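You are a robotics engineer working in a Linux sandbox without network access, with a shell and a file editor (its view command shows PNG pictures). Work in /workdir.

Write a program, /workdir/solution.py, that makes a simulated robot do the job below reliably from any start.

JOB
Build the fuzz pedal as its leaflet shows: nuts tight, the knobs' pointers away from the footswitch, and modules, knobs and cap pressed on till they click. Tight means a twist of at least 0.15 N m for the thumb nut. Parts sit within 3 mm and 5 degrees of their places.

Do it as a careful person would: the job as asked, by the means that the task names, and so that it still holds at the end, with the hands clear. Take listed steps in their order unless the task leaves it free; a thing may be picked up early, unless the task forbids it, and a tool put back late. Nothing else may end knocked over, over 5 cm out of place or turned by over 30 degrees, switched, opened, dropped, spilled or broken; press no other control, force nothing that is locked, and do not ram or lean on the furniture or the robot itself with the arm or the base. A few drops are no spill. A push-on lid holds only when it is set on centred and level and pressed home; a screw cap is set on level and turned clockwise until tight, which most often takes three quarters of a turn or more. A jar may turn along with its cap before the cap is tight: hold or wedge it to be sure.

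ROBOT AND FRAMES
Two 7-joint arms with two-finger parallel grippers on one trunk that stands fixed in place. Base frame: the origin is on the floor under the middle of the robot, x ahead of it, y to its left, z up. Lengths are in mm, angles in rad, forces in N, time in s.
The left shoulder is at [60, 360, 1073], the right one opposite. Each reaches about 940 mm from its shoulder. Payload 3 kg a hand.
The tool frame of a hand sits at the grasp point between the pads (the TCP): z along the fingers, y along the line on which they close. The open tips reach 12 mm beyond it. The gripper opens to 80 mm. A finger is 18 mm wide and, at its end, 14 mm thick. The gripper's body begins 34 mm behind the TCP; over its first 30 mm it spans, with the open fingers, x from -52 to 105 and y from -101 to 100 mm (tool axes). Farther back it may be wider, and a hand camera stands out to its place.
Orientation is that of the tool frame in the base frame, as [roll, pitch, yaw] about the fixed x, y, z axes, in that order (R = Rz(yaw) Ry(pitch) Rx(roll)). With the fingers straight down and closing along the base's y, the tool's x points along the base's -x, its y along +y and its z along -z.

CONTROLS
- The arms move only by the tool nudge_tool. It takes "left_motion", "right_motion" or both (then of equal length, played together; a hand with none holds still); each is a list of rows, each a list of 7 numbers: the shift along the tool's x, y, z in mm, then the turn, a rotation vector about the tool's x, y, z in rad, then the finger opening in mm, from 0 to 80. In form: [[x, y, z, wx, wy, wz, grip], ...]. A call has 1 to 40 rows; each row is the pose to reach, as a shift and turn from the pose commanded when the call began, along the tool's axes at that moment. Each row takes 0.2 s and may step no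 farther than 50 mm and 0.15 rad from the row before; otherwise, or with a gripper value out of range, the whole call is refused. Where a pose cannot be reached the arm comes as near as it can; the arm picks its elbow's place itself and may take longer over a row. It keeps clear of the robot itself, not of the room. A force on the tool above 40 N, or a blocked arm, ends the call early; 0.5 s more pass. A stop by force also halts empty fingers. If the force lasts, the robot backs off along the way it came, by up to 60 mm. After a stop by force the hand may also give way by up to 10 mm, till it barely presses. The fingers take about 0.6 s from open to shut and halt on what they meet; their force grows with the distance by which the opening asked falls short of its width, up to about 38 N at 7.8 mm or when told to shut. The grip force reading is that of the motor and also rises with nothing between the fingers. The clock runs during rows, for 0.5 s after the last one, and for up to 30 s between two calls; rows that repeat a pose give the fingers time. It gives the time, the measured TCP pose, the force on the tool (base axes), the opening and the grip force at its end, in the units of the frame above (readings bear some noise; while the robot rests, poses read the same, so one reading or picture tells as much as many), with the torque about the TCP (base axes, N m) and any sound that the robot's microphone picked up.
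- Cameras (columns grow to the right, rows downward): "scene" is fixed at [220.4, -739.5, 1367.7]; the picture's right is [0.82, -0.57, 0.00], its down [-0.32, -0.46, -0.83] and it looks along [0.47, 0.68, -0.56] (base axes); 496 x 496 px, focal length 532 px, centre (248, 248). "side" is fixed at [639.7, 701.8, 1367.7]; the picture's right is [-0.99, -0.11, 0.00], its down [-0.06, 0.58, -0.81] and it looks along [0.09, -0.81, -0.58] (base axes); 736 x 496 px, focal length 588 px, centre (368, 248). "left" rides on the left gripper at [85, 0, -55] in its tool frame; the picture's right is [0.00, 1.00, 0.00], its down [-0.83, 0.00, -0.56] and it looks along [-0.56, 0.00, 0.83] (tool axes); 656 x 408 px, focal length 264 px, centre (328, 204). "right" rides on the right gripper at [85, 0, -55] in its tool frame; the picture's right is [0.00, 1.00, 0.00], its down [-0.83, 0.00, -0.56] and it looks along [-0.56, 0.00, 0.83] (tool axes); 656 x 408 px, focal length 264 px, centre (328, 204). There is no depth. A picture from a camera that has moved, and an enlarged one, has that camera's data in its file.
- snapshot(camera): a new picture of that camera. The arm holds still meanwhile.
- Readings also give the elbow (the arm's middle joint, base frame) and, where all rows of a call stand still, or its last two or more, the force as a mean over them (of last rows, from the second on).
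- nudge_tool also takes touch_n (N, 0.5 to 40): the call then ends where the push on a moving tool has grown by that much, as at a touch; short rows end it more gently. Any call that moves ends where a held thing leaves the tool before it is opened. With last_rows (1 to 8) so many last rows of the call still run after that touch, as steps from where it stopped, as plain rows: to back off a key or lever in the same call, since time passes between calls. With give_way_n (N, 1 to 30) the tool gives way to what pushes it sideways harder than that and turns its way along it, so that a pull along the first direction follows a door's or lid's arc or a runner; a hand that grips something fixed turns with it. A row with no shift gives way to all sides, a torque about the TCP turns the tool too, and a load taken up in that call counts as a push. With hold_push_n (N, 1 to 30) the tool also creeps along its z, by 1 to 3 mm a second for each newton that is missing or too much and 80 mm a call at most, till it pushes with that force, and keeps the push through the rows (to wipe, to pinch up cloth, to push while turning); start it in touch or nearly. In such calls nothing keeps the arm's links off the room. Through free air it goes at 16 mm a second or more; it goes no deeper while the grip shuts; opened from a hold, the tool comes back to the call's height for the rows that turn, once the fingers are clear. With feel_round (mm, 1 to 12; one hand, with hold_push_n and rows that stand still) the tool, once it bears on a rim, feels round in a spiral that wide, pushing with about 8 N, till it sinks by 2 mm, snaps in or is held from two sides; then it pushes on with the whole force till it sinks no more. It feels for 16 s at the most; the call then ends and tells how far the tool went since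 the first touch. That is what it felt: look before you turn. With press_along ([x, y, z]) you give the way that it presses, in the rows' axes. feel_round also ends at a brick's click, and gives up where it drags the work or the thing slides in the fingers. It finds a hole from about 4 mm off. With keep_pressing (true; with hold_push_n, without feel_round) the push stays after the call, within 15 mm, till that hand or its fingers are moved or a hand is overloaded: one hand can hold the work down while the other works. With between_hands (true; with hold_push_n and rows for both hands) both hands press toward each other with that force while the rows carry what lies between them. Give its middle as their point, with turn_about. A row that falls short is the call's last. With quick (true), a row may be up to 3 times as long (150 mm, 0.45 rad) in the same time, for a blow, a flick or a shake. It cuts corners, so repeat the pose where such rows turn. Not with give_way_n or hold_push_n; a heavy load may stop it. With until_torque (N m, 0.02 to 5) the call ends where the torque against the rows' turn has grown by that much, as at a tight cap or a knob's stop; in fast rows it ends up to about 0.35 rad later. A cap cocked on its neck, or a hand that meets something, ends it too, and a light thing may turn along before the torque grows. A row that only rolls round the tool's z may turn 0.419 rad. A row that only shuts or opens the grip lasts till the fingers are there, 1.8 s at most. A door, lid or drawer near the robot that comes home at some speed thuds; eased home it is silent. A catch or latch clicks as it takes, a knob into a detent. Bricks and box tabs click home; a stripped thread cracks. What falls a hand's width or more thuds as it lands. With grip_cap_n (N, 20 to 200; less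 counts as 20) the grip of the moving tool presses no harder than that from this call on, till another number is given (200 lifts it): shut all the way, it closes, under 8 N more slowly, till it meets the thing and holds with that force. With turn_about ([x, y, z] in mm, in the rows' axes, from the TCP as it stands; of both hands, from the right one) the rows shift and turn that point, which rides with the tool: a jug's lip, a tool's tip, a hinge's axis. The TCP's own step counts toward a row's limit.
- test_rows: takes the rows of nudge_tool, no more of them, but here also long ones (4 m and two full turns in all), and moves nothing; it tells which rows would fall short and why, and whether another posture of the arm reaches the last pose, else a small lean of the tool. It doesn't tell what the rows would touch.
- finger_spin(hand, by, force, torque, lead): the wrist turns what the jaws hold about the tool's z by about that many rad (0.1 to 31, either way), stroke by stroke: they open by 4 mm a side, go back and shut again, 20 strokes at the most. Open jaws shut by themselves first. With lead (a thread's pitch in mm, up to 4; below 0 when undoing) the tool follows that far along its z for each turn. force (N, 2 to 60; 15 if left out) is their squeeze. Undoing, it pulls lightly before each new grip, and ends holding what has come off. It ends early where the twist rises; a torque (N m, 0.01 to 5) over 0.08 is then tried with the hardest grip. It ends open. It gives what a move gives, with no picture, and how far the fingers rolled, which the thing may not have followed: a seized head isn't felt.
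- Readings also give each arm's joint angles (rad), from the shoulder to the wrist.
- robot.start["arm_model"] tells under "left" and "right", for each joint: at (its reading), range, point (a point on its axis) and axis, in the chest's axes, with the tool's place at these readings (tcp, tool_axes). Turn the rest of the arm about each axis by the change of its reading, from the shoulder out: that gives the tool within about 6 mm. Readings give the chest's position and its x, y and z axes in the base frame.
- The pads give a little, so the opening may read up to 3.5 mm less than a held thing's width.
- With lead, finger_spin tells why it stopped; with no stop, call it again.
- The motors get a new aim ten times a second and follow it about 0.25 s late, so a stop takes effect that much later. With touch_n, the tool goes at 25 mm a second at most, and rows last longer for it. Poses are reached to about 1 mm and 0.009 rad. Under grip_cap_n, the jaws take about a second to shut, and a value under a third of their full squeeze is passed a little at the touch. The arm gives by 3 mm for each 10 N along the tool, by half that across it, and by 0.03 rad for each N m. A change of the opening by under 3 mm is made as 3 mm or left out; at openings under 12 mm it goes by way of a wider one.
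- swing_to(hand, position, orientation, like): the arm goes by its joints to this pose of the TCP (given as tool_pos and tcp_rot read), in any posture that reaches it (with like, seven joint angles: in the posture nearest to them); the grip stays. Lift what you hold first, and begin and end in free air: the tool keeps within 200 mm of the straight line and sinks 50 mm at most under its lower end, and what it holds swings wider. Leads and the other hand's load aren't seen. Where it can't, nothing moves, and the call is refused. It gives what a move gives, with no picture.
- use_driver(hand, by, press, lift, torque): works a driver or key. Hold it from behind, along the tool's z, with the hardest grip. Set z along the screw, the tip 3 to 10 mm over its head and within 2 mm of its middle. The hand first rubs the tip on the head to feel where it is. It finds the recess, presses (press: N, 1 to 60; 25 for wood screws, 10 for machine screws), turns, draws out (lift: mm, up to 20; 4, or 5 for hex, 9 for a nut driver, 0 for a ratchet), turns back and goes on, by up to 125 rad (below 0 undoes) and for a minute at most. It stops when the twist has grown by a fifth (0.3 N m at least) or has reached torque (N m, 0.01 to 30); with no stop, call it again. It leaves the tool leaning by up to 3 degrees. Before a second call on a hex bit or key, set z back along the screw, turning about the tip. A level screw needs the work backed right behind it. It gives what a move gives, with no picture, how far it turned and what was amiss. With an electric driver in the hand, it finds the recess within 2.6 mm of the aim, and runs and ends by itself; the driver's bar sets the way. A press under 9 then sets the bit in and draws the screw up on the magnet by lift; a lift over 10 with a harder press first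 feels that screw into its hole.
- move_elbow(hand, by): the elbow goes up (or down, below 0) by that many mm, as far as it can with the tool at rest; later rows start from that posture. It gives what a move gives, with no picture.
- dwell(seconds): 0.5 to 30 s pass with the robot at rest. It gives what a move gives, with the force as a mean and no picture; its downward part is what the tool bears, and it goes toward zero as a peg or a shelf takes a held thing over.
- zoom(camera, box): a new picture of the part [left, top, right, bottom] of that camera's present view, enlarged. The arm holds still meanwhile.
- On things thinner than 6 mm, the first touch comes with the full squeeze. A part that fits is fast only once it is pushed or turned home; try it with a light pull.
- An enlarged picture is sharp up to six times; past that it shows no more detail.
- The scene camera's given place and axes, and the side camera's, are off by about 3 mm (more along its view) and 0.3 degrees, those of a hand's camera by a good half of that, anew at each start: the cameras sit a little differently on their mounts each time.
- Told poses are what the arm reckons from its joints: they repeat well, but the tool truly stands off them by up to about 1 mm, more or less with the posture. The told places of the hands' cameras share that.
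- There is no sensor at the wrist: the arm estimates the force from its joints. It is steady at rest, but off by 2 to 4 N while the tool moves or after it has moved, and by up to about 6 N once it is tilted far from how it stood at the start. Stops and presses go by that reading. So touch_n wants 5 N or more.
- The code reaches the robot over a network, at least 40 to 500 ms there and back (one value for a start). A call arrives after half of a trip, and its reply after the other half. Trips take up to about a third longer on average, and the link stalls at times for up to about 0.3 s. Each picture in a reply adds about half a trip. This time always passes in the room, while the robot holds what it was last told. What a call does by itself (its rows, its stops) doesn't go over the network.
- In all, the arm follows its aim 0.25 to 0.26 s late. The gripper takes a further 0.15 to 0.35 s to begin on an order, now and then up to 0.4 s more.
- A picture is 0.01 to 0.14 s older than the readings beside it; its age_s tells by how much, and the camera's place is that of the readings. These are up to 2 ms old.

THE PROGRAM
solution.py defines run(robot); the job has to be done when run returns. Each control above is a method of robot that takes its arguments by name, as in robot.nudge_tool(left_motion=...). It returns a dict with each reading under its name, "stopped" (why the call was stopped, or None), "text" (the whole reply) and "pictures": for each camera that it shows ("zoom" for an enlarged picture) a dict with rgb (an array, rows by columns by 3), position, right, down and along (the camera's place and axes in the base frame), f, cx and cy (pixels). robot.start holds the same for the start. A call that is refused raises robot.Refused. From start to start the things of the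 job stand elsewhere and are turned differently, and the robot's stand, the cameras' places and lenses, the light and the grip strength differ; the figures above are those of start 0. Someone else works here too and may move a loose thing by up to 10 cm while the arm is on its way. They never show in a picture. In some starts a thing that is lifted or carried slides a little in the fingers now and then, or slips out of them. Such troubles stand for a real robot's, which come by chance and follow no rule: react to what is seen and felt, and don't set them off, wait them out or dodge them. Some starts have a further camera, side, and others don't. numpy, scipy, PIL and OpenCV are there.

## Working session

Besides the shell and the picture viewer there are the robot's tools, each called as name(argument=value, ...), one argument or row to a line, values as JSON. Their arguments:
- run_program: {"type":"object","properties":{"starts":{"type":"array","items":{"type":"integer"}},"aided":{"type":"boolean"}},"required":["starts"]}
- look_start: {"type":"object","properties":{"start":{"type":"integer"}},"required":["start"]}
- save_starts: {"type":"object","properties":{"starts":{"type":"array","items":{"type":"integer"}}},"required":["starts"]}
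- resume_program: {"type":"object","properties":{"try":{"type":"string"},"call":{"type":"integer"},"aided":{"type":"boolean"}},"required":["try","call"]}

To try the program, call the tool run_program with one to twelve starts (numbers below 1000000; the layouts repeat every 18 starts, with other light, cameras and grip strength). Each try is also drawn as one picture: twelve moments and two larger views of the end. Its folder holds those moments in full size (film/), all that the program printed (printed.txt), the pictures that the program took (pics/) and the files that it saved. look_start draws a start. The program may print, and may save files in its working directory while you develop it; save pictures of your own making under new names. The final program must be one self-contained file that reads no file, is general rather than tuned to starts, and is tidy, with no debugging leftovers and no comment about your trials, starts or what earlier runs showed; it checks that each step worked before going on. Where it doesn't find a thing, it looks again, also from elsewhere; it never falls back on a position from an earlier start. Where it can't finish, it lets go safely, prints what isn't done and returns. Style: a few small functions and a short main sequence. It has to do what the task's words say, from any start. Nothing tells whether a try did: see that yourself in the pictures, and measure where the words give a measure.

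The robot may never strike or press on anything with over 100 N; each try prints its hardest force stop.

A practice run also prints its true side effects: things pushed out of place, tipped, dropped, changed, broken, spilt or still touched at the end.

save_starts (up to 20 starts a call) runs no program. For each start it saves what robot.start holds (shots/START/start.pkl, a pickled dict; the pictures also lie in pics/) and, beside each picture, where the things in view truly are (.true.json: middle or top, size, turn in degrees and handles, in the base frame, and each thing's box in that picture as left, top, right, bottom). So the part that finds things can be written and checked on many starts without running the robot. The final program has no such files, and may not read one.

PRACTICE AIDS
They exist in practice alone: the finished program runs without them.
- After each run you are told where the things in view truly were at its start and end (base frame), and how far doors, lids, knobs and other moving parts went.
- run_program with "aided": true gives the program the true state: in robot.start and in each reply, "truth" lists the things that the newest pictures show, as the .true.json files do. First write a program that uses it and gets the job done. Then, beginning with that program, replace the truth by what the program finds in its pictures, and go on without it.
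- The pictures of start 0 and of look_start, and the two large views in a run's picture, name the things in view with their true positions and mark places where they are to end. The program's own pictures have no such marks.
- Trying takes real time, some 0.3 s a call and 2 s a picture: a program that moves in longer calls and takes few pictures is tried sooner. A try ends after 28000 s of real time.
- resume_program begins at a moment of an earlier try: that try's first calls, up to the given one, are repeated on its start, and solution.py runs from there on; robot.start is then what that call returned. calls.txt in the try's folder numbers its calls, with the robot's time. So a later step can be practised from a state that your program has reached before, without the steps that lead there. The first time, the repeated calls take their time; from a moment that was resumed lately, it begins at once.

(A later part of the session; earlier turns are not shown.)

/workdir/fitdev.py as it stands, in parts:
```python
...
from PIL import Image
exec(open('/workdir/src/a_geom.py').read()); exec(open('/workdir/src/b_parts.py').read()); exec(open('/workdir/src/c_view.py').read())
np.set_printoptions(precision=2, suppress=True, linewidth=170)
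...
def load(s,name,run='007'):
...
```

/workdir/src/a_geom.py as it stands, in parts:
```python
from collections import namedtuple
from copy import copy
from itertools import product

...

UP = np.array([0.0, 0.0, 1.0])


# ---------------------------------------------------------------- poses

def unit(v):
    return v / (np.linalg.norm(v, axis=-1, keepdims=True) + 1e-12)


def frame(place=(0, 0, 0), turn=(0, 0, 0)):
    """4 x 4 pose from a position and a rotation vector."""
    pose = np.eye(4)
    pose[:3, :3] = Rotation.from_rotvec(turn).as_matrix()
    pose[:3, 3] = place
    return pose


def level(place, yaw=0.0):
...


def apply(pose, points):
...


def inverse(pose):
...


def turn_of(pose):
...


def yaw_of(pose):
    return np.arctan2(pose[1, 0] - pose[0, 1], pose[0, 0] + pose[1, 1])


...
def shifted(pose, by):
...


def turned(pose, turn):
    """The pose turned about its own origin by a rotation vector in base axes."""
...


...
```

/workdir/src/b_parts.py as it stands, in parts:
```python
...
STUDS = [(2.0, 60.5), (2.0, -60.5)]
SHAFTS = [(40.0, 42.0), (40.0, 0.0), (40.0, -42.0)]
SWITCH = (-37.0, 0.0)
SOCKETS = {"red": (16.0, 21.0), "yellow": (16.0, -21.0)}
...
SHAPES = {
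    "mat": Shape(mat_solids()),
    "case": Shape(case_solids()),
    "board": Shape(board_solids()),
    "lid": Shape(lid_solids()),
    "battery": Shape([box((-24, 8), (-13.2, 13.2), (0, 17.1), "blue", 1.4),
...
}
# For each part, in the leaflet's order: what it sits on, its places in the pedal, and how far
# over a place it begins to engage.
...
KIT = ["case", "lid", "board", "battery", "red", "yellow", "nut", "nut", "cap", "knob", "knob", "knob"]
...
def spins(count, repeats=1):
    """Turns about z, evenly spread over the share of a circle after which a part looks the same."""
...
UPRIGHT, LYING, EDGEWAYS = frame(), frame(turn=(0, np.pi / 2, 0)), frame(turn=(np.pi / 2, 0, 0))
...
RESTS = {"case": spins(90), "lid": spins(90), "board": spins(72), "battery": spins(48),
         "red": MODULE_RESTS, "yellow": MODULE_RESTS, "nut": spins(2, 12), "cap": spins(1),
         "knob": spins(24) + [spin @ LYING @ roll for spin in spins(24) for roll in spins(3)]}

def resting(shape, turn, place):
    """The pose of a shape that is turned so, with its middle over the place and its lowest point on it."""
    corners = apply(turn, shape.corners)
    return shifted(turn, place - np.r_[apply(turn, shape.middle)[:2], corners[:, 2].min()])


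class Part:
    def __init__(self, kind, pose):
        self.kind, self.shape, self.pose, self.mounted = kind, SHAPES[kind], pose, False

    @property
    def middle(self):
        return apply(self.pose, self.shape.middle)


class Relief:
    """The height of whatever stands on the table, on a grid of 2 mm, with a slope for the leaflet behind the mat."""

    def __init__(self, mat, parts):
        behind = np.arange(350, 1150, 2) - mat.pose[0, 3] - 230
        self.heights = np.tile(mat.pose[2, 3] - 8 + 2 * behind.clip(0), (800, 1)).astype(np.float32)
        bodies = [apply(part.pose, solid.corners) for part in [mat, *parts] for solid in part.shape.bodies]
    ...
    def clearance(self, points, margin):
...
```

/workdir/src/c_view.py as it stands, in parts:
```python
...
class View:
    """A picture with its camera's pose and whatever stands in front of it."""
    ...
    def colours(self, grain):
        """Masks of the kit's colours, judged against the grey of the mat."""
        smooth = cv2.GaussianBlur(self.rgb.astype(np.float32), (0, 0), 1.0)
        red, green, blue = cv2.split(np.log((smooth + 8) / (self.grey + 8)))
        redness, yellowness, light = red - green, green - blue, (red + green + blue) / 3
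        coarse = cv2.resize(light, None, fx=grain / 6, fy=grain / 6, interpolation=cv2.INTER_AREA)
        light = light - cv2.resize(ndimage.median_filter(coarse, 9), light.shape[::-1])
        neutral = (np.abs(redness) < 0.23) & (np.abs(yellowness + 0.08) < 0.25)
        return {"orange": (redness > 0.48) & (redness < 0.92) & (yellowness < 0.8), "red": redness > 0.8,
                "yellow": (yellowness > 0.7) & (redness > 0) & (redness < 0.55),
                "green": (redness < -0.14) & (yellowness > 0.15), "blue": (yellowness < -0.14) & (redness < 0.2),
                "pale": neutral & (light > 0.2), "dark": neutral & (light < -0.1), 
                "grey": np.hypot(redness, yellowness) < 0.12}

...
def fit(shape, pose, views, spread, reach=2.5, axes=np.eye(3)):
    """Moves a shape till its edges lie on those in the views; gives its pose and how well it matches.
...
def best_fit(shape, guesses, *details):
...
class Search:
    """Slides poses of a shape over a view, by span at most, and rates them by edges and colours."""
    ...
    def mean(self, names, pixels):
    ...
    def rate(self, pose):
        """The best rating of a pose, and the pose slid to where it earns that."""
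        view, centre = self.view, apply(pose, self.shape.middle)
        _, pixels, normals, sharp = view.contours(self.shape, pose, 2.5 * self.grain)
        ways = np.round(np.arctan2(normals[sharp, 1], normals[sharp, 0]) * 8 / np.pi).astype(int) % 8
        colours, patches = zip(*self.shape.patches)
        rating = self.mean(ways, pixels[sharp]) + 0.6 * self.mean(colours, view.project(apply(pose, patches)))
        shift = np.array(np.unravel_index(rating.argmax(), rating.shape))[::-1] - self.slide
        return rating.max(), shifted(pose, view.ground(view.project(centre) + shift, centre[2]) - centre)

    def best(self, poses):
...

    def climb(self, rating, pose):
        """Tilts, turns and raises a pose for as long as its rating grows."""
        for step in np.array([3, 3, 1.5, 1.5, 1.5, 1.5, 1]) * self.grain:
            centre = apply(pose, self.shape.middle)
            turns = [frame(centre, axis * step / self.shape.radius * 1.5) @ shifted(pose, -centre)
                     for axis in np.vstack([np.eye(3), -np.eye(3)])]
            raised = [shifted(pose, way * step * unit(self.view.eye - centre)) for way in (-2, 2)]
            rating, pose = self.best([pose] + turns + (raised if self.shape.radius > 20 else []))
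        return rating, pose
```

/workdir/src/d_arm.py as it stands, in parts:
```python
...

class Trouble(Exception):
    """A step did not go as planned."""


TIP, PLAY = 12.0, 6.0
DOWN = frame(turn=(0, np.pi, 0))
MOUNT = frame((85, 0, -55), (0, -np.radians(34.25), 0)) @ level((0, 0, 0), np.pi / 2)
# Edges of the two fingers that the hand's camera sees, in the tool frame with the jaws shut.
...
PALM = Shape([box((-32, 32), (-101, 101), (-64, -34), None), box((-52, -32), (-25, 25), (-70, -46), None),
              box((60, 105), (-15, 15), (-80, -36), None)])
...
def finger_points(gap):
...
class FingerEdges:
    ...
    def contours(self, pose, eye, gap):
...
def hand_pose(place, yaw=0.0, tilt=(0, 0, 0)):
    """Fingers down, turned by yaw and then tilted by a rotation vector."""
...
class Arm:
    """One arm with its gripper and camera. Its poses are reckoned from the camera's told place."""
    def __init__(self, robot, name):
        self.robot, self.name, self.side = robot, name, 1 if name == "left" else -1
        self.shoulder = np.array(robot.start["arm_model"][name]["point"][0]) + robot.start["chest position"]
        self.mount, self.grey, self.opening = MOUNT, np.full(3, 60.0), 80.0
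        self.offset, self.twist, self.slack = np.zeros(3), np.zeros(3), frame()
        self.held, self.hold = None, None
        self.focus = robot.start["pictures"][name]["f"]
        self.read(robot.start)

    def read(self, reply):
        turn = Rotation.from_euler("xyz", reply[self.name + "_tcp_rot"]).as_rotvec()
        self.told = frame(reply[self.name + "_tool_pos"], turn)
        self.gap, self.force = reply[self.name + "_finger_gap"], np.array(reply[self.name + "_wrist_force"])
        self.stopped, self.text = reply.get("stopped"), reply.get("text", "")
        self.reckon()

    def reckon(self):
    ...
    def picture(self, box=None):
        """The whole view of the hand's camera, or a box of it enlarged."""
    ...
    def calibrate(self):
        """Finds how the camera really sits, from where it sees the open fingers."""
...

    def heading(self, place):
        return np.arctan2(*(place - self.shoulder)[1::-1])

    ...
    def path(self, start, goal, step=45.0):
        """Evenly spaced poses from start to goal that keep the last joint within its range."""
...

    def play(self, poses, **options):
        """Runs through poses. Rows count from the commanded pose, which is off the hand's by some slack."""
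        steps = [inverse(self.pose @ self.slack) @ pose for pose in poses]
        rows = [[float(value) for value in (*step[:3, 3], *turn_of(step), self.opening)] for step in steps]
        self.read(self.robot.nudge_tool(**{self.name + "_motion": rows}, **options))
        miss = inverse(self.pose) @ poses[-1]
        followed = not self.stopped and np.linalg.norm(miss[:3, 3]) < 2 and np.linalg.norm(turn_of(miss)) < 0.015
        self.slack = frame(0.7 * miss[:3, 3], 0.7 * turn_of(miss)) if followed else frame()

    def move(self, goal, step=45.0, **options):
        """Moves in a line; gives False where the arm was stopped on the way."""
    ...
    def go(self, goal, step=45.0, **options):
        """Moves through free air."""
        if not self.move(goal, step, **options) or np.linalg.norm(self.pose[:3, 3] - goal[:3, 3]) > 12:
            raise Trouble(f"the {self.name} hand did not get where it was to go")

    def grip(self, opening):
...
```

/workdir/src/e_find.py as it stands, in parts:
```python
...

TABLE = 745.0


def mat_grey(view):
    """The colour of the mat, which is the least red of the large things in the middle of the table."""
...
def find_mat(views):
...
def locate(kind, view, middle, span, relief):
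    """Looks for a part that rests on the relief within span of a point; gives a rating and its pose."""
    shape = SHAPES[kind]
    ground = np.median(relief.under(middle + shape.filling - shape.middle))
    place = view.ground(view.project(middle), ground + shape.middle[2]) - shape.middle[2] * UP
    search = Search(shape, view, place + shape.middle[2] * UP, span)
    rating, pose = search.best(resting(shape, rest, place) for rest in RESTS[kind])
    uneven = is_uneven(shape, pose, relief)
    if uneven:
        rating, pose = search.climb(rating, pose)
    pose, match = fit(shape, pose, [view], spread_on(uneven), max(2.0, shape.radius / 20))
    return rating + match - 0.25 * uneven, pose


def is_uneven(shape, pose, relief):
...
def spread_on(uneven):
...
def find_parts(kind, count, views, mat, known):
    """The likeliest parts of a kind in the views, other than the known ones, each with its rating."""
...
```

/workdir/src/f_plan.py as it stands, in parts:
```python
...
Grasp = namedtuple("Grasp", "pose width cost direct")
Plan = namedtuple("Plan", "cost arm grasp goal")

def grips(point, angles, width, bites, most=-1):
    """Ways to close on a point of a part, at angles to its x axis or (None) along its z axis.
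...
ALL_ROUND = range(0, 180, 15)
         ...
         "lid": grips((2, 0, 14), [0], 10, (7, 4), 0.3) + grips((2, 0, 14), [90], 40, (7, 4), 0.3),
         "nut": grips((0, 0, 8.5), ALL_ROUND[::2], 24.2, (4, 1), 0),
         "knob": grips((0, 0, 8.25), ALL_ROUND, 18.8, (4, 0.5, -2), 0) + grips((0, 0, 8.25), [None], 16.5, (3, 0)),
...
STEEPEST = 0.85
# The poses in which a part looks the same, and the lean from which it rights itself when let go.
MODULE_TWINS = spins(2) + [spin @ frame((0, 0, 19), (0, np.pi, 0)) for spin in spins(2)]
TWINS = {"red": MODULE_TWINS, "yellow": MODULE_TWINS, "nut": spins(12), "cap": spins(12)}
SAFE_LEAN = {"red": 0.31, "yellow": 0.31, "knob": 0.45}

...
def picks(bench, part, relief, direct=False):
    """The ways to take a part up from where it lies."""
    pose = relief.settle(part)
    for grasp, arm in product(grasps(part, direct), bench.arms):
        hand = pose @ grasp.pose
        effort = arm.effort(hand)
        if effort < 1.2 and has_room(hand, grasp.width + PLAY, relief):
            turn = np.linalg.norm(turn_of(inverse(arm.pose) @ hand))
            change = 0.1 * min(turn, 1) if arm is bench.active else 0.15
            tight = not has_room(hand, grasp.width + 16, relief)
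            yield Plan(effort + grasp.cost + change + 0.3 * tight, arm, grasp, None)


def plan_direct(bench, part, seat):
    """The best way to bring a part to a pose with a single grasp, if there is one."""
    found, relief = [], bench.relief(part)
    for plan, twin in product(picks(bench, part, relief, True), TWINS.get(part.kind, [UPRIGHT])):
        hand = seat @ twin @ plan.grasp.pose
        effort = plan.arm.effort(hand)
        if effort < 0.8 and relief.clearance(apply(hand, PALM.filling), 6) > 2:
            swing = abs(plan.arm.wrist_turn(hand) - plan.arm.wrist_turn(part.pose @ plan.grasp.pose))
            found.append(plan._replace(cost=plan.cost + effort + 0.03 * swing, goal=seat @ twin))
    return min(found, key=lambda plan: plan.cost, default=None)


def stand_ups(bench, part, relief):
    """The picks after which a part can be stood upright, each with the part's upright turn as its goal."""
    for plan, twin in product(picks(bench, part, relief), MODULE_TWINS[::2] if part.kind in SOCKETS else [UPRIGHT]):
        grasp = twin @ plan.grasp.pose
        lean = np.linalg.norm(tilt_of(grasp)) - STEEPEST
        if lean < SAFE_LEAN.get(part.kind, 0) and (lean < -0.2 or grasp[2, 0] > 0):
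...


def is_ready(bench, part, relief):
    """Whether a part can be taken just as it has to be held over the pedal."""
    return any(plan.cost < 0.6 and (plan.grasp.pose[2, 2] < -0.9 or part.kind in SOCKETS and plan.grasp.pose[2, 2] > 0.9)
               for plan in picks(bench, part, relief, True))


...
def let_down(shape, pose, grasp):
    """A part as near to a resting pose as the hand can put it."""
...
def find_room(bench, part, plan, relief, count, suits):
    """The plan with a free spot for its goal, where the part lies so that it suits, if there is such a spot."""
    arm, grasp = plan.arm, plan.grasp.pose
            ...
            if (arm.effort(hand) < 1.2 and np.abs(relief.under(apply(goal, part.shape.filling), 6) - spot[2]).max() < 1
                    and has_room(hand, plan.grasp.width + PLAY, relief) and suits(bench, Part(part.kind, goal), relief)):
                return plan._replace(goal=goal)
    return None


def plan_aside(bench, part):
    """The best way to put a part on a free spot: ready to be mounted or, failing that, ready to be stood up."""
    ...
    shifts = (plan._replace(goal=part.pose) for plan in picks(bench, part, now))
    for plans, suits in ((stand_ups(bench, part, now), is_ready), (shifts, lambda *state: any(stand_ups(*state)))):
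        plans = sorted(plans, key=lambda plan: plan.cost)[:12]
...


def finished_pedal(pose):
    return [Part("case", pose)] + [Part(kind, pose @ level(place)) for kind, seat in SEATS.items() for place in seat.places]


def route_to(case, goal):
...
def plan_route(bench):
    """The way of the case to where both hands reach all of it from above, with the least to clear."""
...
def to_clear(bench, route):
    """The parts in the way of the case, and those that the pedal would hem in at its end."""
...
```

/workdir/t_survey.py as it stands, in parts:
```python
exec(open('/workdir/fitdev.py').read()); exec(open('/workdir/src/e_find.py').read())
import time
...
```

```bash
cd /workdir && cp -r src src_bak1 && python - <<'EOF'
import re
def sub(f,a,b,n=1):
    s=open(f).read(); assert a in s,(f,a); open(f,'w').write(s.replace(a,b,n))
f='src/b_parts.py'
s=open(f).read()
a=s.index('# For each part, in the leaflet'); e=s.index('KIT = [')
s=s[:a]+'''# For each part, in the leaflet's order: what it sits on, its places in the pedal, how far over
# a place it begins to engage and how far over it it first bears, and what makes it fast.
Seat = namedtuple("Seat", "owner places entry bears fixing")
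SEATS = {"battery": Seat("case", [(-29.75, 38, 6)], 8, 2, None),
         "board": Seat("case", [(0, 0, 12)], 7, 0, None),
         "red": Seat("board", [(*SOCKETS["red"], 13.8)], 5, 0.4, "snap"),
         "yellow": Seat("board", [(*SOCKETS["yellow"], 13.8)], 5, 0.4, "snap"),
         "lid": Seat("case", [(0, 0, 39)], 17, 0, None),
         "nut": Seat("case", [(*stud, 42) for stud in STUDS], 14, 5.2, "thread"),
         "knob": Seat("board", [(*shaft, 44) for shaft in SHAFTS], 12, 1.2, "snap"),
         "cap": Seat("board", [(*SWITCH, 46.2)], 10, 1.2, "snap")}
'''+s[e:]
s=s.replace('''

def resting(''','''# The poses in which a part looks the same. A module does so upside down, but snaps in only one way up.
FLIP = frame((0, 0, 19), (0, np.pi, 0))
MODULE_TWINS = spins(2) + [spin @ FLIP for spin in spins(2)]
TWINS = {"red": MODULE_TWINS, "yellow": MODULE_TWINS, "nut": spins(12), "cap": spins(12)}


def resting(''',1)
s=s.replace('''        self.kind, self.shape, self.pose, self.mounted = kind, SHAPES[kind], pose, False
''','''        self.kind, self.shape, self.pose, self.mounted = kind, SHAPES[kind], pose, False
        self.twins = TWINS.get(kind, [UPRIGHT])

    def at(self, pose):
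        moved = copy(self)
        moved.pose = pose
        return moved

    @property
    def ends(self):
        """One twin for each end that may be the upper one."""
        return {round(twin[2, 2]): twin for twin in self.twins}.values()
''')
open(f,'w').write(s)

sub('src/a_geom.py','''def yaw_of(pose):''','''def angle_between(pose, other):
    return np.linalg.norm(turn_of(inverse(pose) @ other))


def yaw_of(pose):''')

f='src/c_view.py'
sub(f,'''light < -0.1), \n''','''light < -0.1),\n''')
sub(f,'''        _, pixels, normals, sharp = view.contours(self.shape, pose, 2.5 * self.grain)
        ways = np.round(np.arctan2(normals[sharp, 1], normals[sharp, 0]) * 8 / np.pi).astype(int) % 8''','''        _, pixels, normals, _ = view.contours(self.shape, pose, 2.5 * self.grain)
        ways = np.round(np.arctan2(normals[:, 1], normals[:, 0]) * 8 / np.pi).astype(int) % 8''')
sub(f,'self.mean(ways, pixels[sharp])','self.mean(ways, pixels)')
sub(f,'''    def climb(''','''    def leaders(self, poses):
        """The few best rated poses that differ in their turn."""
        rated, kept = sorted(map(self.rate, poses), key=lambda entry: -entry[0]), []
        for rating, pose in rated:
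            if rating > rated[0][0] - 0.1 and all(angle_between(pose, other) > 0.6 for _, other in kept):
                kept.append((rating, pose))
        return kept[:3]

    def climb(''')

f='src/e_find.py'
sub(f,'''    search = Search(shape, view, place + shape.middle[2] * UP, span)
    rating, pose = search.best(resting(shape, rest, place) for rest in RESTS[kind])
    uneven = is_uneven(shape, pose, relief)
    if uneven:
        rating, pose = search.climb(rating, pose)
    pose, match = fit(shape, pose, [view], spread_on(uneven), max(2.0, shape.radius / 20))
    return rating + match - 0.25 * uneven, pose
''','''    search, options = Search(shape, view, place + shape.middle[2] * UP, span), []
    for rating, pose in search.leaders(resting(shape, rest, place) for rest in RESTS[kind]):
        uneven = is_uneven(shape, pose, relief)
        if uneven:
            rating, pose = search.climb(rating, pose)
        pose, match = fit(shape, pose, [view], spread_on(uneven), max(2.0, shape.radius / 20))
        options.append((rating + match - 0.25 * uneven, pose))
    return max(options, key=lambda option: option[0])


def track(part, view, span):
    """The pose of a part that has slid by span at most and has hardly turned."""
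    search = Search(part.shape, view, part.middle, span)
    return search.best(turned(part.pose, yaw * UP) for yaw in np.linspace(-span, span, 1 + span // 6 * 2) / 200)[1]


def refind(part, view, spread, axes=np.eye(3)):
    """The exact pose of a part that may have slid a little along the first two axes."""
    pose, match = fit(part.shape, part.pose, [view], spread, 1.5, axes)
    for radius, count in ((2, 4), (4, 8), (7, 12)):
        guesses = [shifted(part.pose, radius * axes @ spin[:3, 0]) for spin in spins(count)]
        other, rival = best_fit(part.shape, guesses, [view], spread, 1.5, axes)
        if rival > match + 0.02 * radius:
            pose, match = other, rival
        if match > 0.6:
            break
    if match < 0.35:
        raise Trouble(f"the {part.kind} is not seen where it should be")
    return pose
''')

f='src/f_plan.py'
sub(f,'''# The poses in which a part looks the same, and the lean from which it rights itself when let go.
MODULE_TWINS = spins(2) + [spin @ frame((0, 0, 19), (0, np.pi, 0)) for spin in spins(2)]
TWINS = {"red": MODULE_TWINS, "yellow": MODULE_TWINS, "nut": spins(12), "cap": spins(12)}
''','''# The lean from which a part rights itself when let go.
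''')
sub(f,'Plan = namedtuple("Plan", "cost arm grasp goal")','Plan = namedtuple("Plan", "cost arm grasp goal final", defaults=[False])')
sub(f,'turn = np.linalg.norm(turn_of(inverse(arm.pose) @ hand))\n            change = 0.1 * min(turn, 1) if','change = 0.1 * min(angle_between(arm.pose, hand), 1) if')
sub(f,'TWINS.get(part.kind, [UPRIGHT])):\n        hand = seat','part.twins):\n        hand = seat')
sub(f,'goal=seat @ twin))','goal=seat @ twin, final=True))')
sub(f,'MODULE_TWINS[::2] if part.kind in SOCKETS else [UPRIGHT]):','part.ends):')
sub(f,'''    return any(plan.cost < 0.6 and (plan.grasp.pose[2, 2] < -0.9 or part.kind in SOCKETS and plan.grasp.pose[2, 2] > 0.9)
               for plan in picks(bench, part, relief, True))
''','''    return any(plan.cost < 0.6 and (twin @ plan.grasp.pose)[2, 2] < -0.9
               for plan in picks(bench, part, relief, True) for twin in part.ends)


def can_stand_up(bench, part, relief):
    return any(stand_ups(bench, part, relief))
''')
sub(f,'suits(bench, Part(part.kind, goal), relief)','suits(bench, part.at(goal), relief)')
sub(f,'(shifts, lambda *state: any(stand_ups(*state)))','(shifts, can_stand_up)')
sub(f,'''def finished_pedal(''','''def plan_toppling(bench, part, plan):
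    """The way to lay a held, upside-down part on its side, from where it can be stood on its other end."""
    lying = plan._replace(grasp=plan.grasp._replace(pose=inverse(plan.arm.hold)), goal=inverse(LYING) @ plan.arm.hold)
    return find_room(bench, part, lying, bench.relief(part, also=bench.reserved), 400, can_stand_up)


def finished_pedal(''')
sub(f,'''def finished_pedal(pose):
    return [Part("case", pose)] + [Part(kind, pose @ level(place)) for kind, seat in SEATS.items() for place in seat.places]
''','''def finished_pedal(pose):
    parts = [Part(kind, pose @ level(place)) for kind, seat in SEATS.items() for place in seat.places]
    return [Part("case", pose), *parts]
''')
sub(f,'grips((0, 0, 8.5), ALL_ROUND[::2], 24.2, (4, 1), 0)','grips((0, 0, 8.5), ALL_ROUND[::2], 24.2, (2.5, 1), 0)')

f='src/d_arm.py'
sub(f,'''        self.held, self.hold = None, None
''','''        self.held, self.hold = None, None
        self.roll_range = robot.start["arm_model"][name]["range"][-1]
''')
sub(f,'''        self.gap, self.force = reply[self.name + "_finger_gap"], np.array(reply[self.name + "_wrist_force"])
''','''        self.gap, self.roll = reply[self.name + "_finger_gap"], reply[self.name + "_joint angles"][-1]
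''')
sub(f,'''        rows = [[float(value) for value in (*step[:3, 3], *turn_of(step), self.opening)] for step in steps]
        self.read(self.robot.nudge_tool(**{self.name + "_motion": rows}, **options))
''','''        self.nudge([(*step[:3, 3], *turn_of(step), self.opening) for step in steps], **options)
''')
sub(f,'''    def play(self''','''    def nudge(self, rows, **options):
        self.read(self.robot.nudge_tool(**{self.name + "_motion": np.array(rows, float).tolist()}, **options))

    def play(self''')
s=open(f).read()
s+='''
    def press(self, force):
        """Pushes straight down with a force and eases off again; gives whether something snapped."""
        self.play([shifted(self.pose, -depth * UP) for depth in range(1, 41)], touch_n=force)
        return "snap" in self.text or "click" in self.text

    def screw(self, angle, step):
        """Turns the held nut clockwise, then takes a new hold of it; gives whether it resisted.

        The hand bears down while it turns, so that the light case does not turn along."""
        angle = np.clip(self.roll_range[1] - 0.15 - self.roll, 0, angle)
        ahead = np.linspace(0, angle, int(angle / step) + 2)
        flats = min(9, (self.roll + angle - self.roll_range[0] - 0.25) // (np.pi / 6))
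        back, sunk = angle - np.linspace(0, max(flats, 0) * np.pi / 6, 13), PITCH * angle / (2 * np.pi)
        rows = [(0, 0, 0), *((5, turn, 0) for turn in ahead), (sunk, angle, 0), (sunk, angle, 0)]
        rows += [(sunk, turn, 33) for turn in back]
        self.nudge([(0, 0, depth, 0, 0, turn, opening) for depth, turn, opening in rows], until_torque=TIGHT)
        self.slack = frame()
        return "torque" in (self.stopped or "")
'''
s=s.replace('TIP, PLAY = 12.0, 6.0\n','TIP, PLAY = 12.0, 6.0\nPITCH, TIGHT = 0.8, 0.3\n')
open(f,'w').write(s)
EOF
cat > src/g_bench.py <<'EOF'


# ---------------------------------------------------------------- moving things

class Bench:
    """The two arms and what is known of the things on the table."""

    def __init__(self, robot):
        self.arms, self.refused = [Arm(robot, "left"), Arm(robot, "right")], robot.Refused
        self.mat, self.parts, self.reserved, self.active = None, [], [], None
        self.known, self.way_back, self.home = False, None, None

    def first(self, kind):
        return required(next((part for part in self.parts if part.kind == kind), None), f"no {kind} is in sight")

    def loose(self):
        return [part for part in self.parts if not part.mounted]

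    def outside(self):
        """The member by which the pedal is best seen."""
        return next((part for part in self.parts if part.mounted and part.kind == "lid"), self.first("case"))

    def relief(self, without=None, also=()):
        return Relief(self.mat, [part for part in [*self.parts, *also] if part is not without])

    def update(self, part, pose):
        """Notes a new pose of a part; the members of the pedal go together."""
        change = pose @ inverse(part.pose)
        for member in self.parts:
            if member is part or member.mounted and part.mounted:
                member.pose = change @ member.pose

    def close_up(self, arm, part, margin, points=None):
        """A picture round a part or some points, with all other parts as things that may hide it."""
        view = arm.close_up(apply(part.pose, part.shape.corners) if points is None else points, margin)
        view.screens += [(other.shape, other.pose) for other in self.parts if other is not part]
        return view

    def overview(self, arm):
        """A sharp picture of the hand's half of the table from straight above."""
        arm.rise(950)
        arm.opening = 80.0
        arm.go(hand_pose((640, 240 * arm.side, 1060), np.pi, (0, -0.6, 0)))
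        if self.mat is None:
            arm.calibrate()
        whole = arm.picture()
        boxes = [(left, top, left + 246, top + 153) for top in (27, 180) for left in (82, 328)]
        tiles = [arm.picture(box) for box in boxes]
        evened = [tile.rgb * (whole.rgb[top:bottom, left:right].mean(axis=(0, 1)) / tile.rgb.mean(axis=(0, 1)))
                  for tile, (left, top, right, bottom) in zip(tiles, boxes)]
        rgb = np.vstack([np.hstack(evened[:2]), np.hstack(evened[2:])]).clip(0, 255).astype(np.uint8)
        view = View(rgb, tiles[0].f, tiles[0].centre, whole.pose, arm.grey, whole.screens)
        arm.grey = view.grey = mat_grey(view)
        return view

    def survey(self):
        """Finds the pedal and all loose parts anew."""
        views = [self.overview(arm) for arm in sorted(self.arms, key=lambda arm: arm is not self.active)]
        self.active, self.mat = None, self.mat or find_mat(views)
        self.parts = [part for part in self.parts if part.mounted]
        if self.parts:
            pedal = self.outside()
            view = min(views, key=lambda view: abs(view.eye[1] - pedal.middle[1]))
            pose = track(pedal.at(track(pedal, view, 110)), view, 12)
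            self.update(pedal, fit(pedal.shape, pose, [view], PEDAL_SPREAD, 4)[0])
        for kind in dict.fromkeys(KIT):
            missing = KIT.count(kind) - sum(part.kind == kind for part in self.parts)
            if missing:
                self.parts += [part for _, part in find_parts(kind, missing, views, self.mat, self.parts)[:missing]]
        self.first("case").mounted = self.known = True

    def engage(self, arm):
        """Makes room for one arm by drawing the other back."""
        if arm is not self.active:
            next(other for other in self.arms if other is not arm).park()
            self.active = arm

    def travel(self, arm, goal):
        """Goes up, across and down to a pose, no higher than the things on the way call for."""
        self.engage(arm)
        points = [PALM.filling, finger_points(max(arm.opening, arm.gap))]
        points = np.vstack(points + ([apply(arm.hold, arm.held.shape.filling)] if arm.held else []))
        relief = self.relief(arm.held)
        needed = max(pose[2, 3] + 8 - relief.clearance(apply(pose, points), 8)
                     for pose in [arm.pose] + arm.path(arm.pose, goal, 10))
        arm.rise(needed)
        arm.go(shifted(goal, max(0, needed - goal[2, 3]) * UP))

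    def see_pedal(self, arm, member=None, points=None):
        """Measures where the pedal stands, from the whole of it or from one member of it round some points."""
        seen = member or self.outside()
        view = self.close_up(arm, seen, 20, points)
        self.update(seen, refind(seen, view, PEDAL_SPREAD if member is None else PEDAL_SPREAD / 2.5))
        return view

    def look(self, arm, part):
        """Finds a part near where it was, from the hand's present place; gives the picture."""
        if part.mounted:
            return self.see_pedal(arm)
        view = self.close_up(arm, part, 12)
        rating, pose = locate(part.kind, view, part.middle, 12, self.relief(part))
        if rating < 1.0:
            raise Trouble(f"the {part.kind} is not where it was")
        twins = [pose @ twin for twin in TWINS.get(part.kind, [UPRIGHT])]
        part.pose = min(twins, key=lambda twin: angle_between(twin, part.pose))
        return view

    def approach(self, part, planner):
        """Brings a hand over a part and plans anew with what it sees there."""
        plan = required(planner(), f"no way to take the {part.kind}")
        for _ in range(4):
            arm = plan.arm
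            arm.opening = plan.grasp.width + PLAY
            self.travel(arm, shifted(part.pose @ plan.grasp.pose, 65 * UP))
            view = self.look(arm, part)
            plan = required(planner(), f"no way to take the {part.kind}")
            if plan.arm is arm and angle_between(arm.pose, part.pose @ plan.grasp.pose) < 0.5:
                return plan, view
        raise Trouble(f"no steady way to take the {part.kind}")

    def take(self, part, planner):
        """Grips a part; gives the plan that goes with the grip."""
        plan, high = self.approach(part, planner)
        arm, grasp = plan.arm, plan.grasp
        arm.opening = grasp.width + PLAY
        self.travel(arm, shifted(part.pose @ grasp.pose, 45 * UP))
        arm.go(shifted(part.pose @ grasp.pose, 20 * UP), 8, touch_n=10)
        spread = PEDAL_SPREAD if part.mounted else spread_on(is_uneven(part.shape, part.pose, self.relief(part)))
        pose, match = fit(part.shape, part.pose, [high, self.close_up(arm, part, 6)], spread, 1.5)
        required(match > 0.35, f"the {part.kind} is not where it was")
        self.update(part, pose)
        arm.go(shifted(part.pose @ grasp.pose, 12 * UP), 4, touch_n=8)
        arm.go(part.pose @ grasp.pose, 3, touch_n=8)
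        arm.grip(0)
        required(-4 < arm.gap - grasp.width < 2, f"the fingers missed the {part.kind}")
        if not part.mounted:
            arm.held, arm.hold, self.way_back = part, inverse(grasp.pose), plan._replace(goal=part.pose)
        return plan

    def put_down(self, plan):
        """Sets the held part down where the plan has its goal."""
        arm, part = plan.arm, plan.arm.held
        hand = let_down(part.shape, plan.goal, inverse(arm.hold)) @ inverse(arm.hold)
        self.travel(arm, shifted(hand, 12 * UP))
        arm.go(shifted(hand, 10 * UP))
        if arm.move(shifted(hand, 3 * UP), 3, touch_n=9):
            arm.move(shifted(hand, -3 * UP), 1, touch_n=7)
        arm.release()
        part.pose = plan.goal

    def let_go(self):
        """Puts back what is still held and opens the fingers."""
        self.known, arm = False, self.active
        with suppress(Trouble, self.refused):
            if arm and arm.held:
                arm.grip(0)
                if arm.gap > 3 and not arm.held.mounted:
                    self.put_down(self.way_back)
        with suppress(Trouble, self.refused):
            if arm and not arm.opening:
                arm.release()
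EOF
cat > src/h_job.py <<'EOF'


# ---------------------------------------------------------------- the job

def slide_pedal(bench, goal):
    """Slides the pedal over the mat till its case has the given pose."""
    case, member = bench.first("case"), bench.outside()
    goal = goal @ inverse(case.pose) @ member.pose
    plan = bench.take(member, lambda: plan_direct(bench, member, goal))
    bench.home = case.pose if bench.home is None else bench.home
    plan.arm.go(shifted(goal, (member.pose - goal)[2, 3] * UP) @ plan.grasp.pose, 8, touch_n=15)
    bench.update(member, goal)
    plan.arm.release(rise=55)
    bench.see_pedal(plan.arm)


def draw_case_near(bench):
    """Clears a way and slides the case to where both hands reach all of it from above."""
    route = plan_route(bench)
    bench.reserved = route + finished_pedal(route[-1].pose)
    for part in to_clear(bench, route):
        if plan_aside(bench, part):
            bench.put_down(bench.take(part, lambda: plan_aside(bench, part)))
    slide_pedal(bench, route[-1].pose)
    bench.reserved = finished_pedal(bench.first("case").pose)


def fetch(bench, kind, place):
    """Takes up a part for a place in the pedal, after standing it up or moving it into the open if need be."""
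    def direct(part):
        return plan_direct(bench, part, bench.first("case").pose @ level(place))

    parts = required([part for part in bench.loose() if part.kind == kind], f"no {kind} is in sight")
    part = min(parts, key=lambda part: getattr(direct(part), "cost", np.inf))
    for _ in range(4):
        plan = bench.take(part, lambda: direct(part) or plan_aside(bench, part))
        if plan.final:
            return part, plan
        bench.put_down(plan)
    raise Trouble(f"the {kind} cannot be taken as it has to be held")


def insert(bench, arm, seat):
    """Lowers the held part into a seat, which is its pose in the pedal, till it bears there."""
    part, case = arm.held, bench.first("case")
    owner, _, entry, bears, _ = SEATS[part.kind]

    def hand(height):
        return shifted(case.pose @ seat @ inverse(arm.hold), height * UP)

    high = max(entry + 12, 50 - apply(seat, part.shape.corners)[:, 2].min())
    arm.see_held()
    bench.travel(arm, hand(high))
    arm.see_held()
    bench.see_pedal(arm)
    for aside in [np.zeros(3)] * 2 + [0.9 * spin[:3, 0] for spin in spins(5)]:
        arm.go(hand(high), 8)
        arm.go(hand(entry + 6), 4, touch_n=8)
        arm.see_held()
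        bench.see_pedal(arm, bench.first(owner), apply(case.pose @ seat, 1.2 * part.shape.corners))
        if arm.move(shifted(hand(entry + 2), aside), 2, touch_n=8):
            arm.move(shifted(hand(-3), aside), 0.7, touch_n=6)
        if arm.pose[2, 3] < hand(bears + 2.5)[2, 3]:
            return
    raise Trouble(f"the {part.kind} does not go into its place")


def turn_over(bench, part, plan):
    """Lays down a module that proved to be upside down, noting which end belongs up."""
    if part.pose[2, 2] > 0:
        plan.arm.hold = plan.arm.hold @ FLIP
    part.twins = spins(2)
    plan.arm.rise(plan.arm.pose[2, 3] + 12)
    plan.arm.see_held()
    bench.put_down(required(plan_toppling(bench, part, plan), f"no room to turn the {part.kind} over"))


def tighten(bench, arm):
    """Runs the held nut down its stud till it lies on the lid and resists a slow twist too."""
    for _ in range(18):
        if arm.screw(min(4.8, arm.roll_range[1] - 0.8 - arm.roll), 0.4) and arm.screw(0.7, 0.05):
            arm.see_held()
            if arm.held.pose[2, 3] < bench.first("lid").pose[2, 3] + 5:
                return
    raise Stuck("a nut does not get tight")


def check_seat(bench, arm, part, seat):
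    """Makes sure that a part that is only laid in sits in its place."""
    bench.see_pedal(arm, bench.first("case"))
    target = bench.first("case").pose @ seat
    part.pose = refind(part.at(target), bench.close_up(arm, part, 8), [2, 2, 2, 0.03, 0.03, 0.03])
    required(np.linalg.norm(part.middle - part.at(target).middle) < 2.8 and angle_between(part.pose, target) < 0.06,
             f"the {part.kind} does not sit in its place")


def mount(bench, kind, place):
    """Puts a part in its place in the pedal and makes it fast."""
    fixing = SEATS[kind].fixing
    for _ in range(3):
        part, plan = fetch(bench, kind, place)
        arm, seat = plan.arm, inverse(bench.first("case").pose) @ plan.goal
        insert(bench, arm, seat)
        if fixing != "snap" or arm.press(20) or arm.press(33):
            break
        required(kind in SOCKETS, f"the {kind} does not click")
        turn_over(bench, part, plan)
    else:
        raise Trouble(f"the {kind} does not click")
    if fixing == "thread":
        tighten(bench, arm)
    arm.release(5, rise=45)
    if not fixing:
        check_seat(bench, arm, part, seat)
    part.pose, part.mounted = bench.first("case").pose @ seat, True


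def attempt(bench, step, *details):
    """Does a step. After trouble it lets go, looks over the whole table again and starts the step anew."""
    for left in reversed(range(6)):
        try:
            if not bench.known:
                bench.survey()
            return step(bench, *details)
        except (Trouble, bench.refused) as trouble:
            if not left:
                raise Stuck(trouble) from trouble
            bench.let_go()


def run(robot):
    bench = Bench(robot)
    to_mount = [(kind, place) for kind, seat in SEATS.items() for place in seat.places]
    try:
        attempt(bench, draw_case_near)
        while to_mount:
            attempt(bench, mount, *to_mount[0])
            to_mount.pop(0)
        attempt(bench, slide_pedal, bench.home)
    except Stuck as reason:
        bench.let_go()
        print(f"Stopped: {reason}. Not done:", ", ".join(kind for kind, _ in to_mount) or "putting the pedal back")
    for arm in bench.arms:
        with suppress(Trouble, bench.refused):
            arm.park()
EOF
python - <<'EOF'
import os
os.chdir('/workdir')
def sub(f,a,b,n=1):
    s=open(f).read(); assert a in s,(f,a); open(f,'w').write(s.replace(a,b,n))
sub('src/a_geom.py','from copy import copy\n','from contextlib import suppress\nfrom copy import copy\n')
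sub('src/a_geom.py','''UP = np.array([0.0, 0.0, 1.0])
''','''UP = np.array([0.0, 0.0, 1.0])


class Trouble(Exception):
    """A step did not go as planned."""


class Stuck(Exception):
    """The job cannot be finished."""


def required(value, lack):
    if not value:
        raise Trouble(lack)
    return value
''')
f='src/d_arm.py'
sub(f,'''class Trouble(Exception):
    """A step did not go as planned."""


''','')
sub(f,'''        if not self.move(goal, step, **options) or np.linalg.norm(self.pose[:3, 3] - goal[:3, 3]) > 12:
            raise Trouble(f"the {self.name} hand did not get where it was to go")
''','''        arrived = self.move(goal, step, **options) and np.linalg.norm(self.pose[:3, 3] - goal[:3, 3]) < 12
        required(arrived, f"the {self.name} hand did not get where it was to go")

    def rise(self, height):
        if self.pose[2, 3] < height - 1:
            self.go(shifted(self.pose, (height - self.pose[2, 3]) * UP), 15 if self.held else 30)

    def park(self):
        self.rise(900)
        self.go(hand_pose((540, 430 * self.side, 1000), -1.2 * self.side))
''')
sub(f,'''    def press(self''','''    def release(self, by=8.0, rise=25):
        self.held = None
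        self.grip(min(80, self.gap + by))
        self.move(shifted(self.pose, rise * UP), 8)

    def press(self''')
sub(f,'''    def heading(self''','''    def see_held(self):
        """Measures how the held part sits in the fingers."""
        view = self.close_up(apply(self.held.pose, self.held.shape.corners), 6)
        pose = refind(self.held, view, [1, 1, 0.3, 0.01, 0.02, 0.02], self.pose[:3, [0, 2, 1]])
        self.hold = inverse(self.pose) @ pose
        self.reckon()

    def heading(self''')
sub('src/e_find.py','TABLE = 745.0\n','TABLE = 745.0\nPEDAL_SPREAD = np.array([2, 2, 1, 0.002, 0.002, 0.02])\n')
sub('src/e_find.py','''    if match < 0.35:
        raise Trouble(f"the {part.kind} is not seen where it should be")
''','''    required(match > 0.35, f"the {part.kind} is not seen where it should be")
''')
sub('src/g_bench.py','''        if rating < 1.0:
            raise Trouble(f"the {part.kind} is not where it was")
''','''        required(rating > 1.0, f"the {part.kind} is not where it was")
''')
EOF
python -c "
import pickle; s=pickle.load(open('shots/0/start.pkl','rb')); print(s['arm_model']['left']['range'])"
(python t_survey.py 0 1 2 3 4 5 6 7 8 > o1.txt &  python t_survey.py 9 10 11 12 13 14 15 16 17 > o2.txt; wait); cat o1.txt o2.txt
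```

```text
[[-2.86234, 2.86234], [-1.72788, 1.72788], [-2.86234, 2.86234], [0.10472, 3.03687], [-2.86234, 2.86234], [-0.57596, 3.12414], [-3.64774, 2.07694]]
L0 mat [ 752. -114.  747.] case 2.18 [0.90] lid 1.73 boar 1.51 batt 2.09 BAD(e2 dy0 lean10/0) [0.94] red 2.21 yell 2.40 [1.49] nut 2.03 1.90 cap 1.81 [1.10] knob 2.02 1.74 1.66 [1.28] 10s
L1 mat [755. -61. 749.] case 2.19 [0.90] lid 1.75 boar 1.17 batt 1.82 BAD(e4 dy0 lean7/0) [0.93] red 2.27 yell 2.39 [1.47] nut 2.12 2.02 cap 1.78 [1.15] knob 2.06 1.94 1.62 [1.32] 10s
L2 mat [753.  -9. 748.] case 2.08 [0.96] lid 1.91 boar 1.43 batt 2.07 [1.02] red 2.14 yell 1.97 [1.41] nut 2.44 2.05 cap 1.83 [1.19] knob 1.87 1.85 1.72 [1.41] 9s
L3 mat [752.  37. 746.] case 1.95 [1.03] lid 1.80 boar 1.34 batt 1.80 red 2.20 yell 2.02 [1.49] nut 1.86 1.86 cap 1.69 [1.16] knob 2.09 1.86 1.54 [1.02] 8s
L4 mat [755.  36. 749.] case 2.05 [0.96] lid 1.84 boar 1.51 batt 2.14 [0.92] red 2.31 yell 2.27 [1.48] nut 1.98 1.96 BAD(e3 dy167 lean12/0) cap 1.78 [1.17] knob 1.94 1.90 1.65 [1.50] 8s
L5 mat [753. -17. 746.] case 2.07 [0.90] lid 1.84 boar 1.39 batt 1.96 BAD(e1 dy1 lean0/11) red 2.24 yell 2.30 [1.53] nut 2.08 2.04 cap 1.90 [1.17] knob 1.81 1.63 1.59 [1.05] 8s
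L6 mat [750. -11. 747.] case 2.11 [0.96] lid 1.83 boar 1.37 batt 2.05 [0.90] red 2.36 yell 2.07 [1.49] nut 2.08 2.01 cap 1.97 [1.17] knob 1.99 1.65 1.60 [1.28] 9s
L7 mat [752.  86. 748.] case 2.06 lid 1.80 boar 1.15 BAD(e8 dy-2 lean1/10) batt 1.90 red 2.37 yell 2.35 [1.69] nut 1.87 1.82 cap 1.68 [1.16] knob 1.90 1.86 1.60 [1.25] 8s
L8 mat [752.  85. 748.] case 2.01 [0.92] lid 1.76 boar 1.33 batt 2.20 red 2.39 yell 2.34 [1.50] nut 1.82 1.81 cap 1.68 [1.16] knob 1.94 1.93 1.60 BAD(e5 dy7 lean0/28) [1.18] 7s
L9 mat [752. -64. 748.] case 2.13 [0.92] lid 1.87 boar 1.42 batt 2.06 [0.91] red 2.36 yell 2.23 [1.39] nut 1.94 1.92 cap 1.95 [1.15] knob 1.77 1.46 1.63 [0.99] 11s
L10 mat [ 752. -120.  746.] case 1.94 [0.91] lid 1.80 boar 1.38 batt 2.07 [0.89] red 2.34 BAD(e7 dy179 lean90/90) yell 2.16 [1.36] nut 1.89 BAD(e6 dy-76 lean1/0) 1.80 cap 1.71 BAD(e6 dy0 lean0/0) [1.17] knob 1.84 1.78 1.35 [1.25] 9s
L11 mat [753.  35. 750.] case 2.09 [1.09] lid 1.90 boar 1.48 batt 1.94 [1.00] red 2.35 yell 1.99 [1.45] nut 1.94 1.83 cap 1.84 [1.16] knob 1.89 1.84 1.72 [1.02] 9s
L12 mat [753. -64. 750.] case 2.13 [0.96] lid 1.83 boar 1.48 batt 2.02 [1.00] red 2.33 yell 2.32 [1.61] nut 2.01 1.93 cap 1.93 [1.20] knob 2.06 2.04 1.94 [1.05] 9s
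L13 mat [752. -14. 746.] case 2.03 [0.89] lid 1.68 boar 1.51 batt 1.98 red 2.34 yell 2.38 [1.24] nut 1.96 1.75 cap 1.91 [1.19] knob 2.20 BAD(e5 dy14 lean0/0) 1.75 1.37 [1.45] 8s
L14 mat [753.  35. 750.] case 2.03 [0.97] lid 1.84 boar 1.23 BAD(e5 dy2 lean4/0) batt 2.10 [0.90] red 2.34 yell 2.11 [1.60] nut 1.98 1.93 cap 1.92 [1.18] knob 2.06 2.02 1.60 [1.30] 9s
L15 mat [753.  85. 747.] case 2.06 [0.96] lid 1.76 [0.91] boar 1.53 batt 2.09 red 2.06 yell 2.24 [1.45] nut 1.99 1.97 cap 1.97 [1.13] knob 2.01 1.94 1.76 [1.14] 10s
L16 mat [754. -65. 745.] case 2.20 [0.93] lid 1.92 boar 1.21 batt 2.03 red 2.24 yell 2.25 [1.56] nut 2.21 1.98 [1.18] cap 2.00 [1.14] knob 2.02 1.74 1.54 [1.26] 8s
L17 mat [755.  36. 749.] case 2.08 [0.90] lid 1.74 boar 1.47 batt 2.12 red 2.21 yell 2.25 [1.64] nut 2.15 1.88 cap 1.69 [1.20] knob 1.82 1.73 1.61 [1.39] 9s
```

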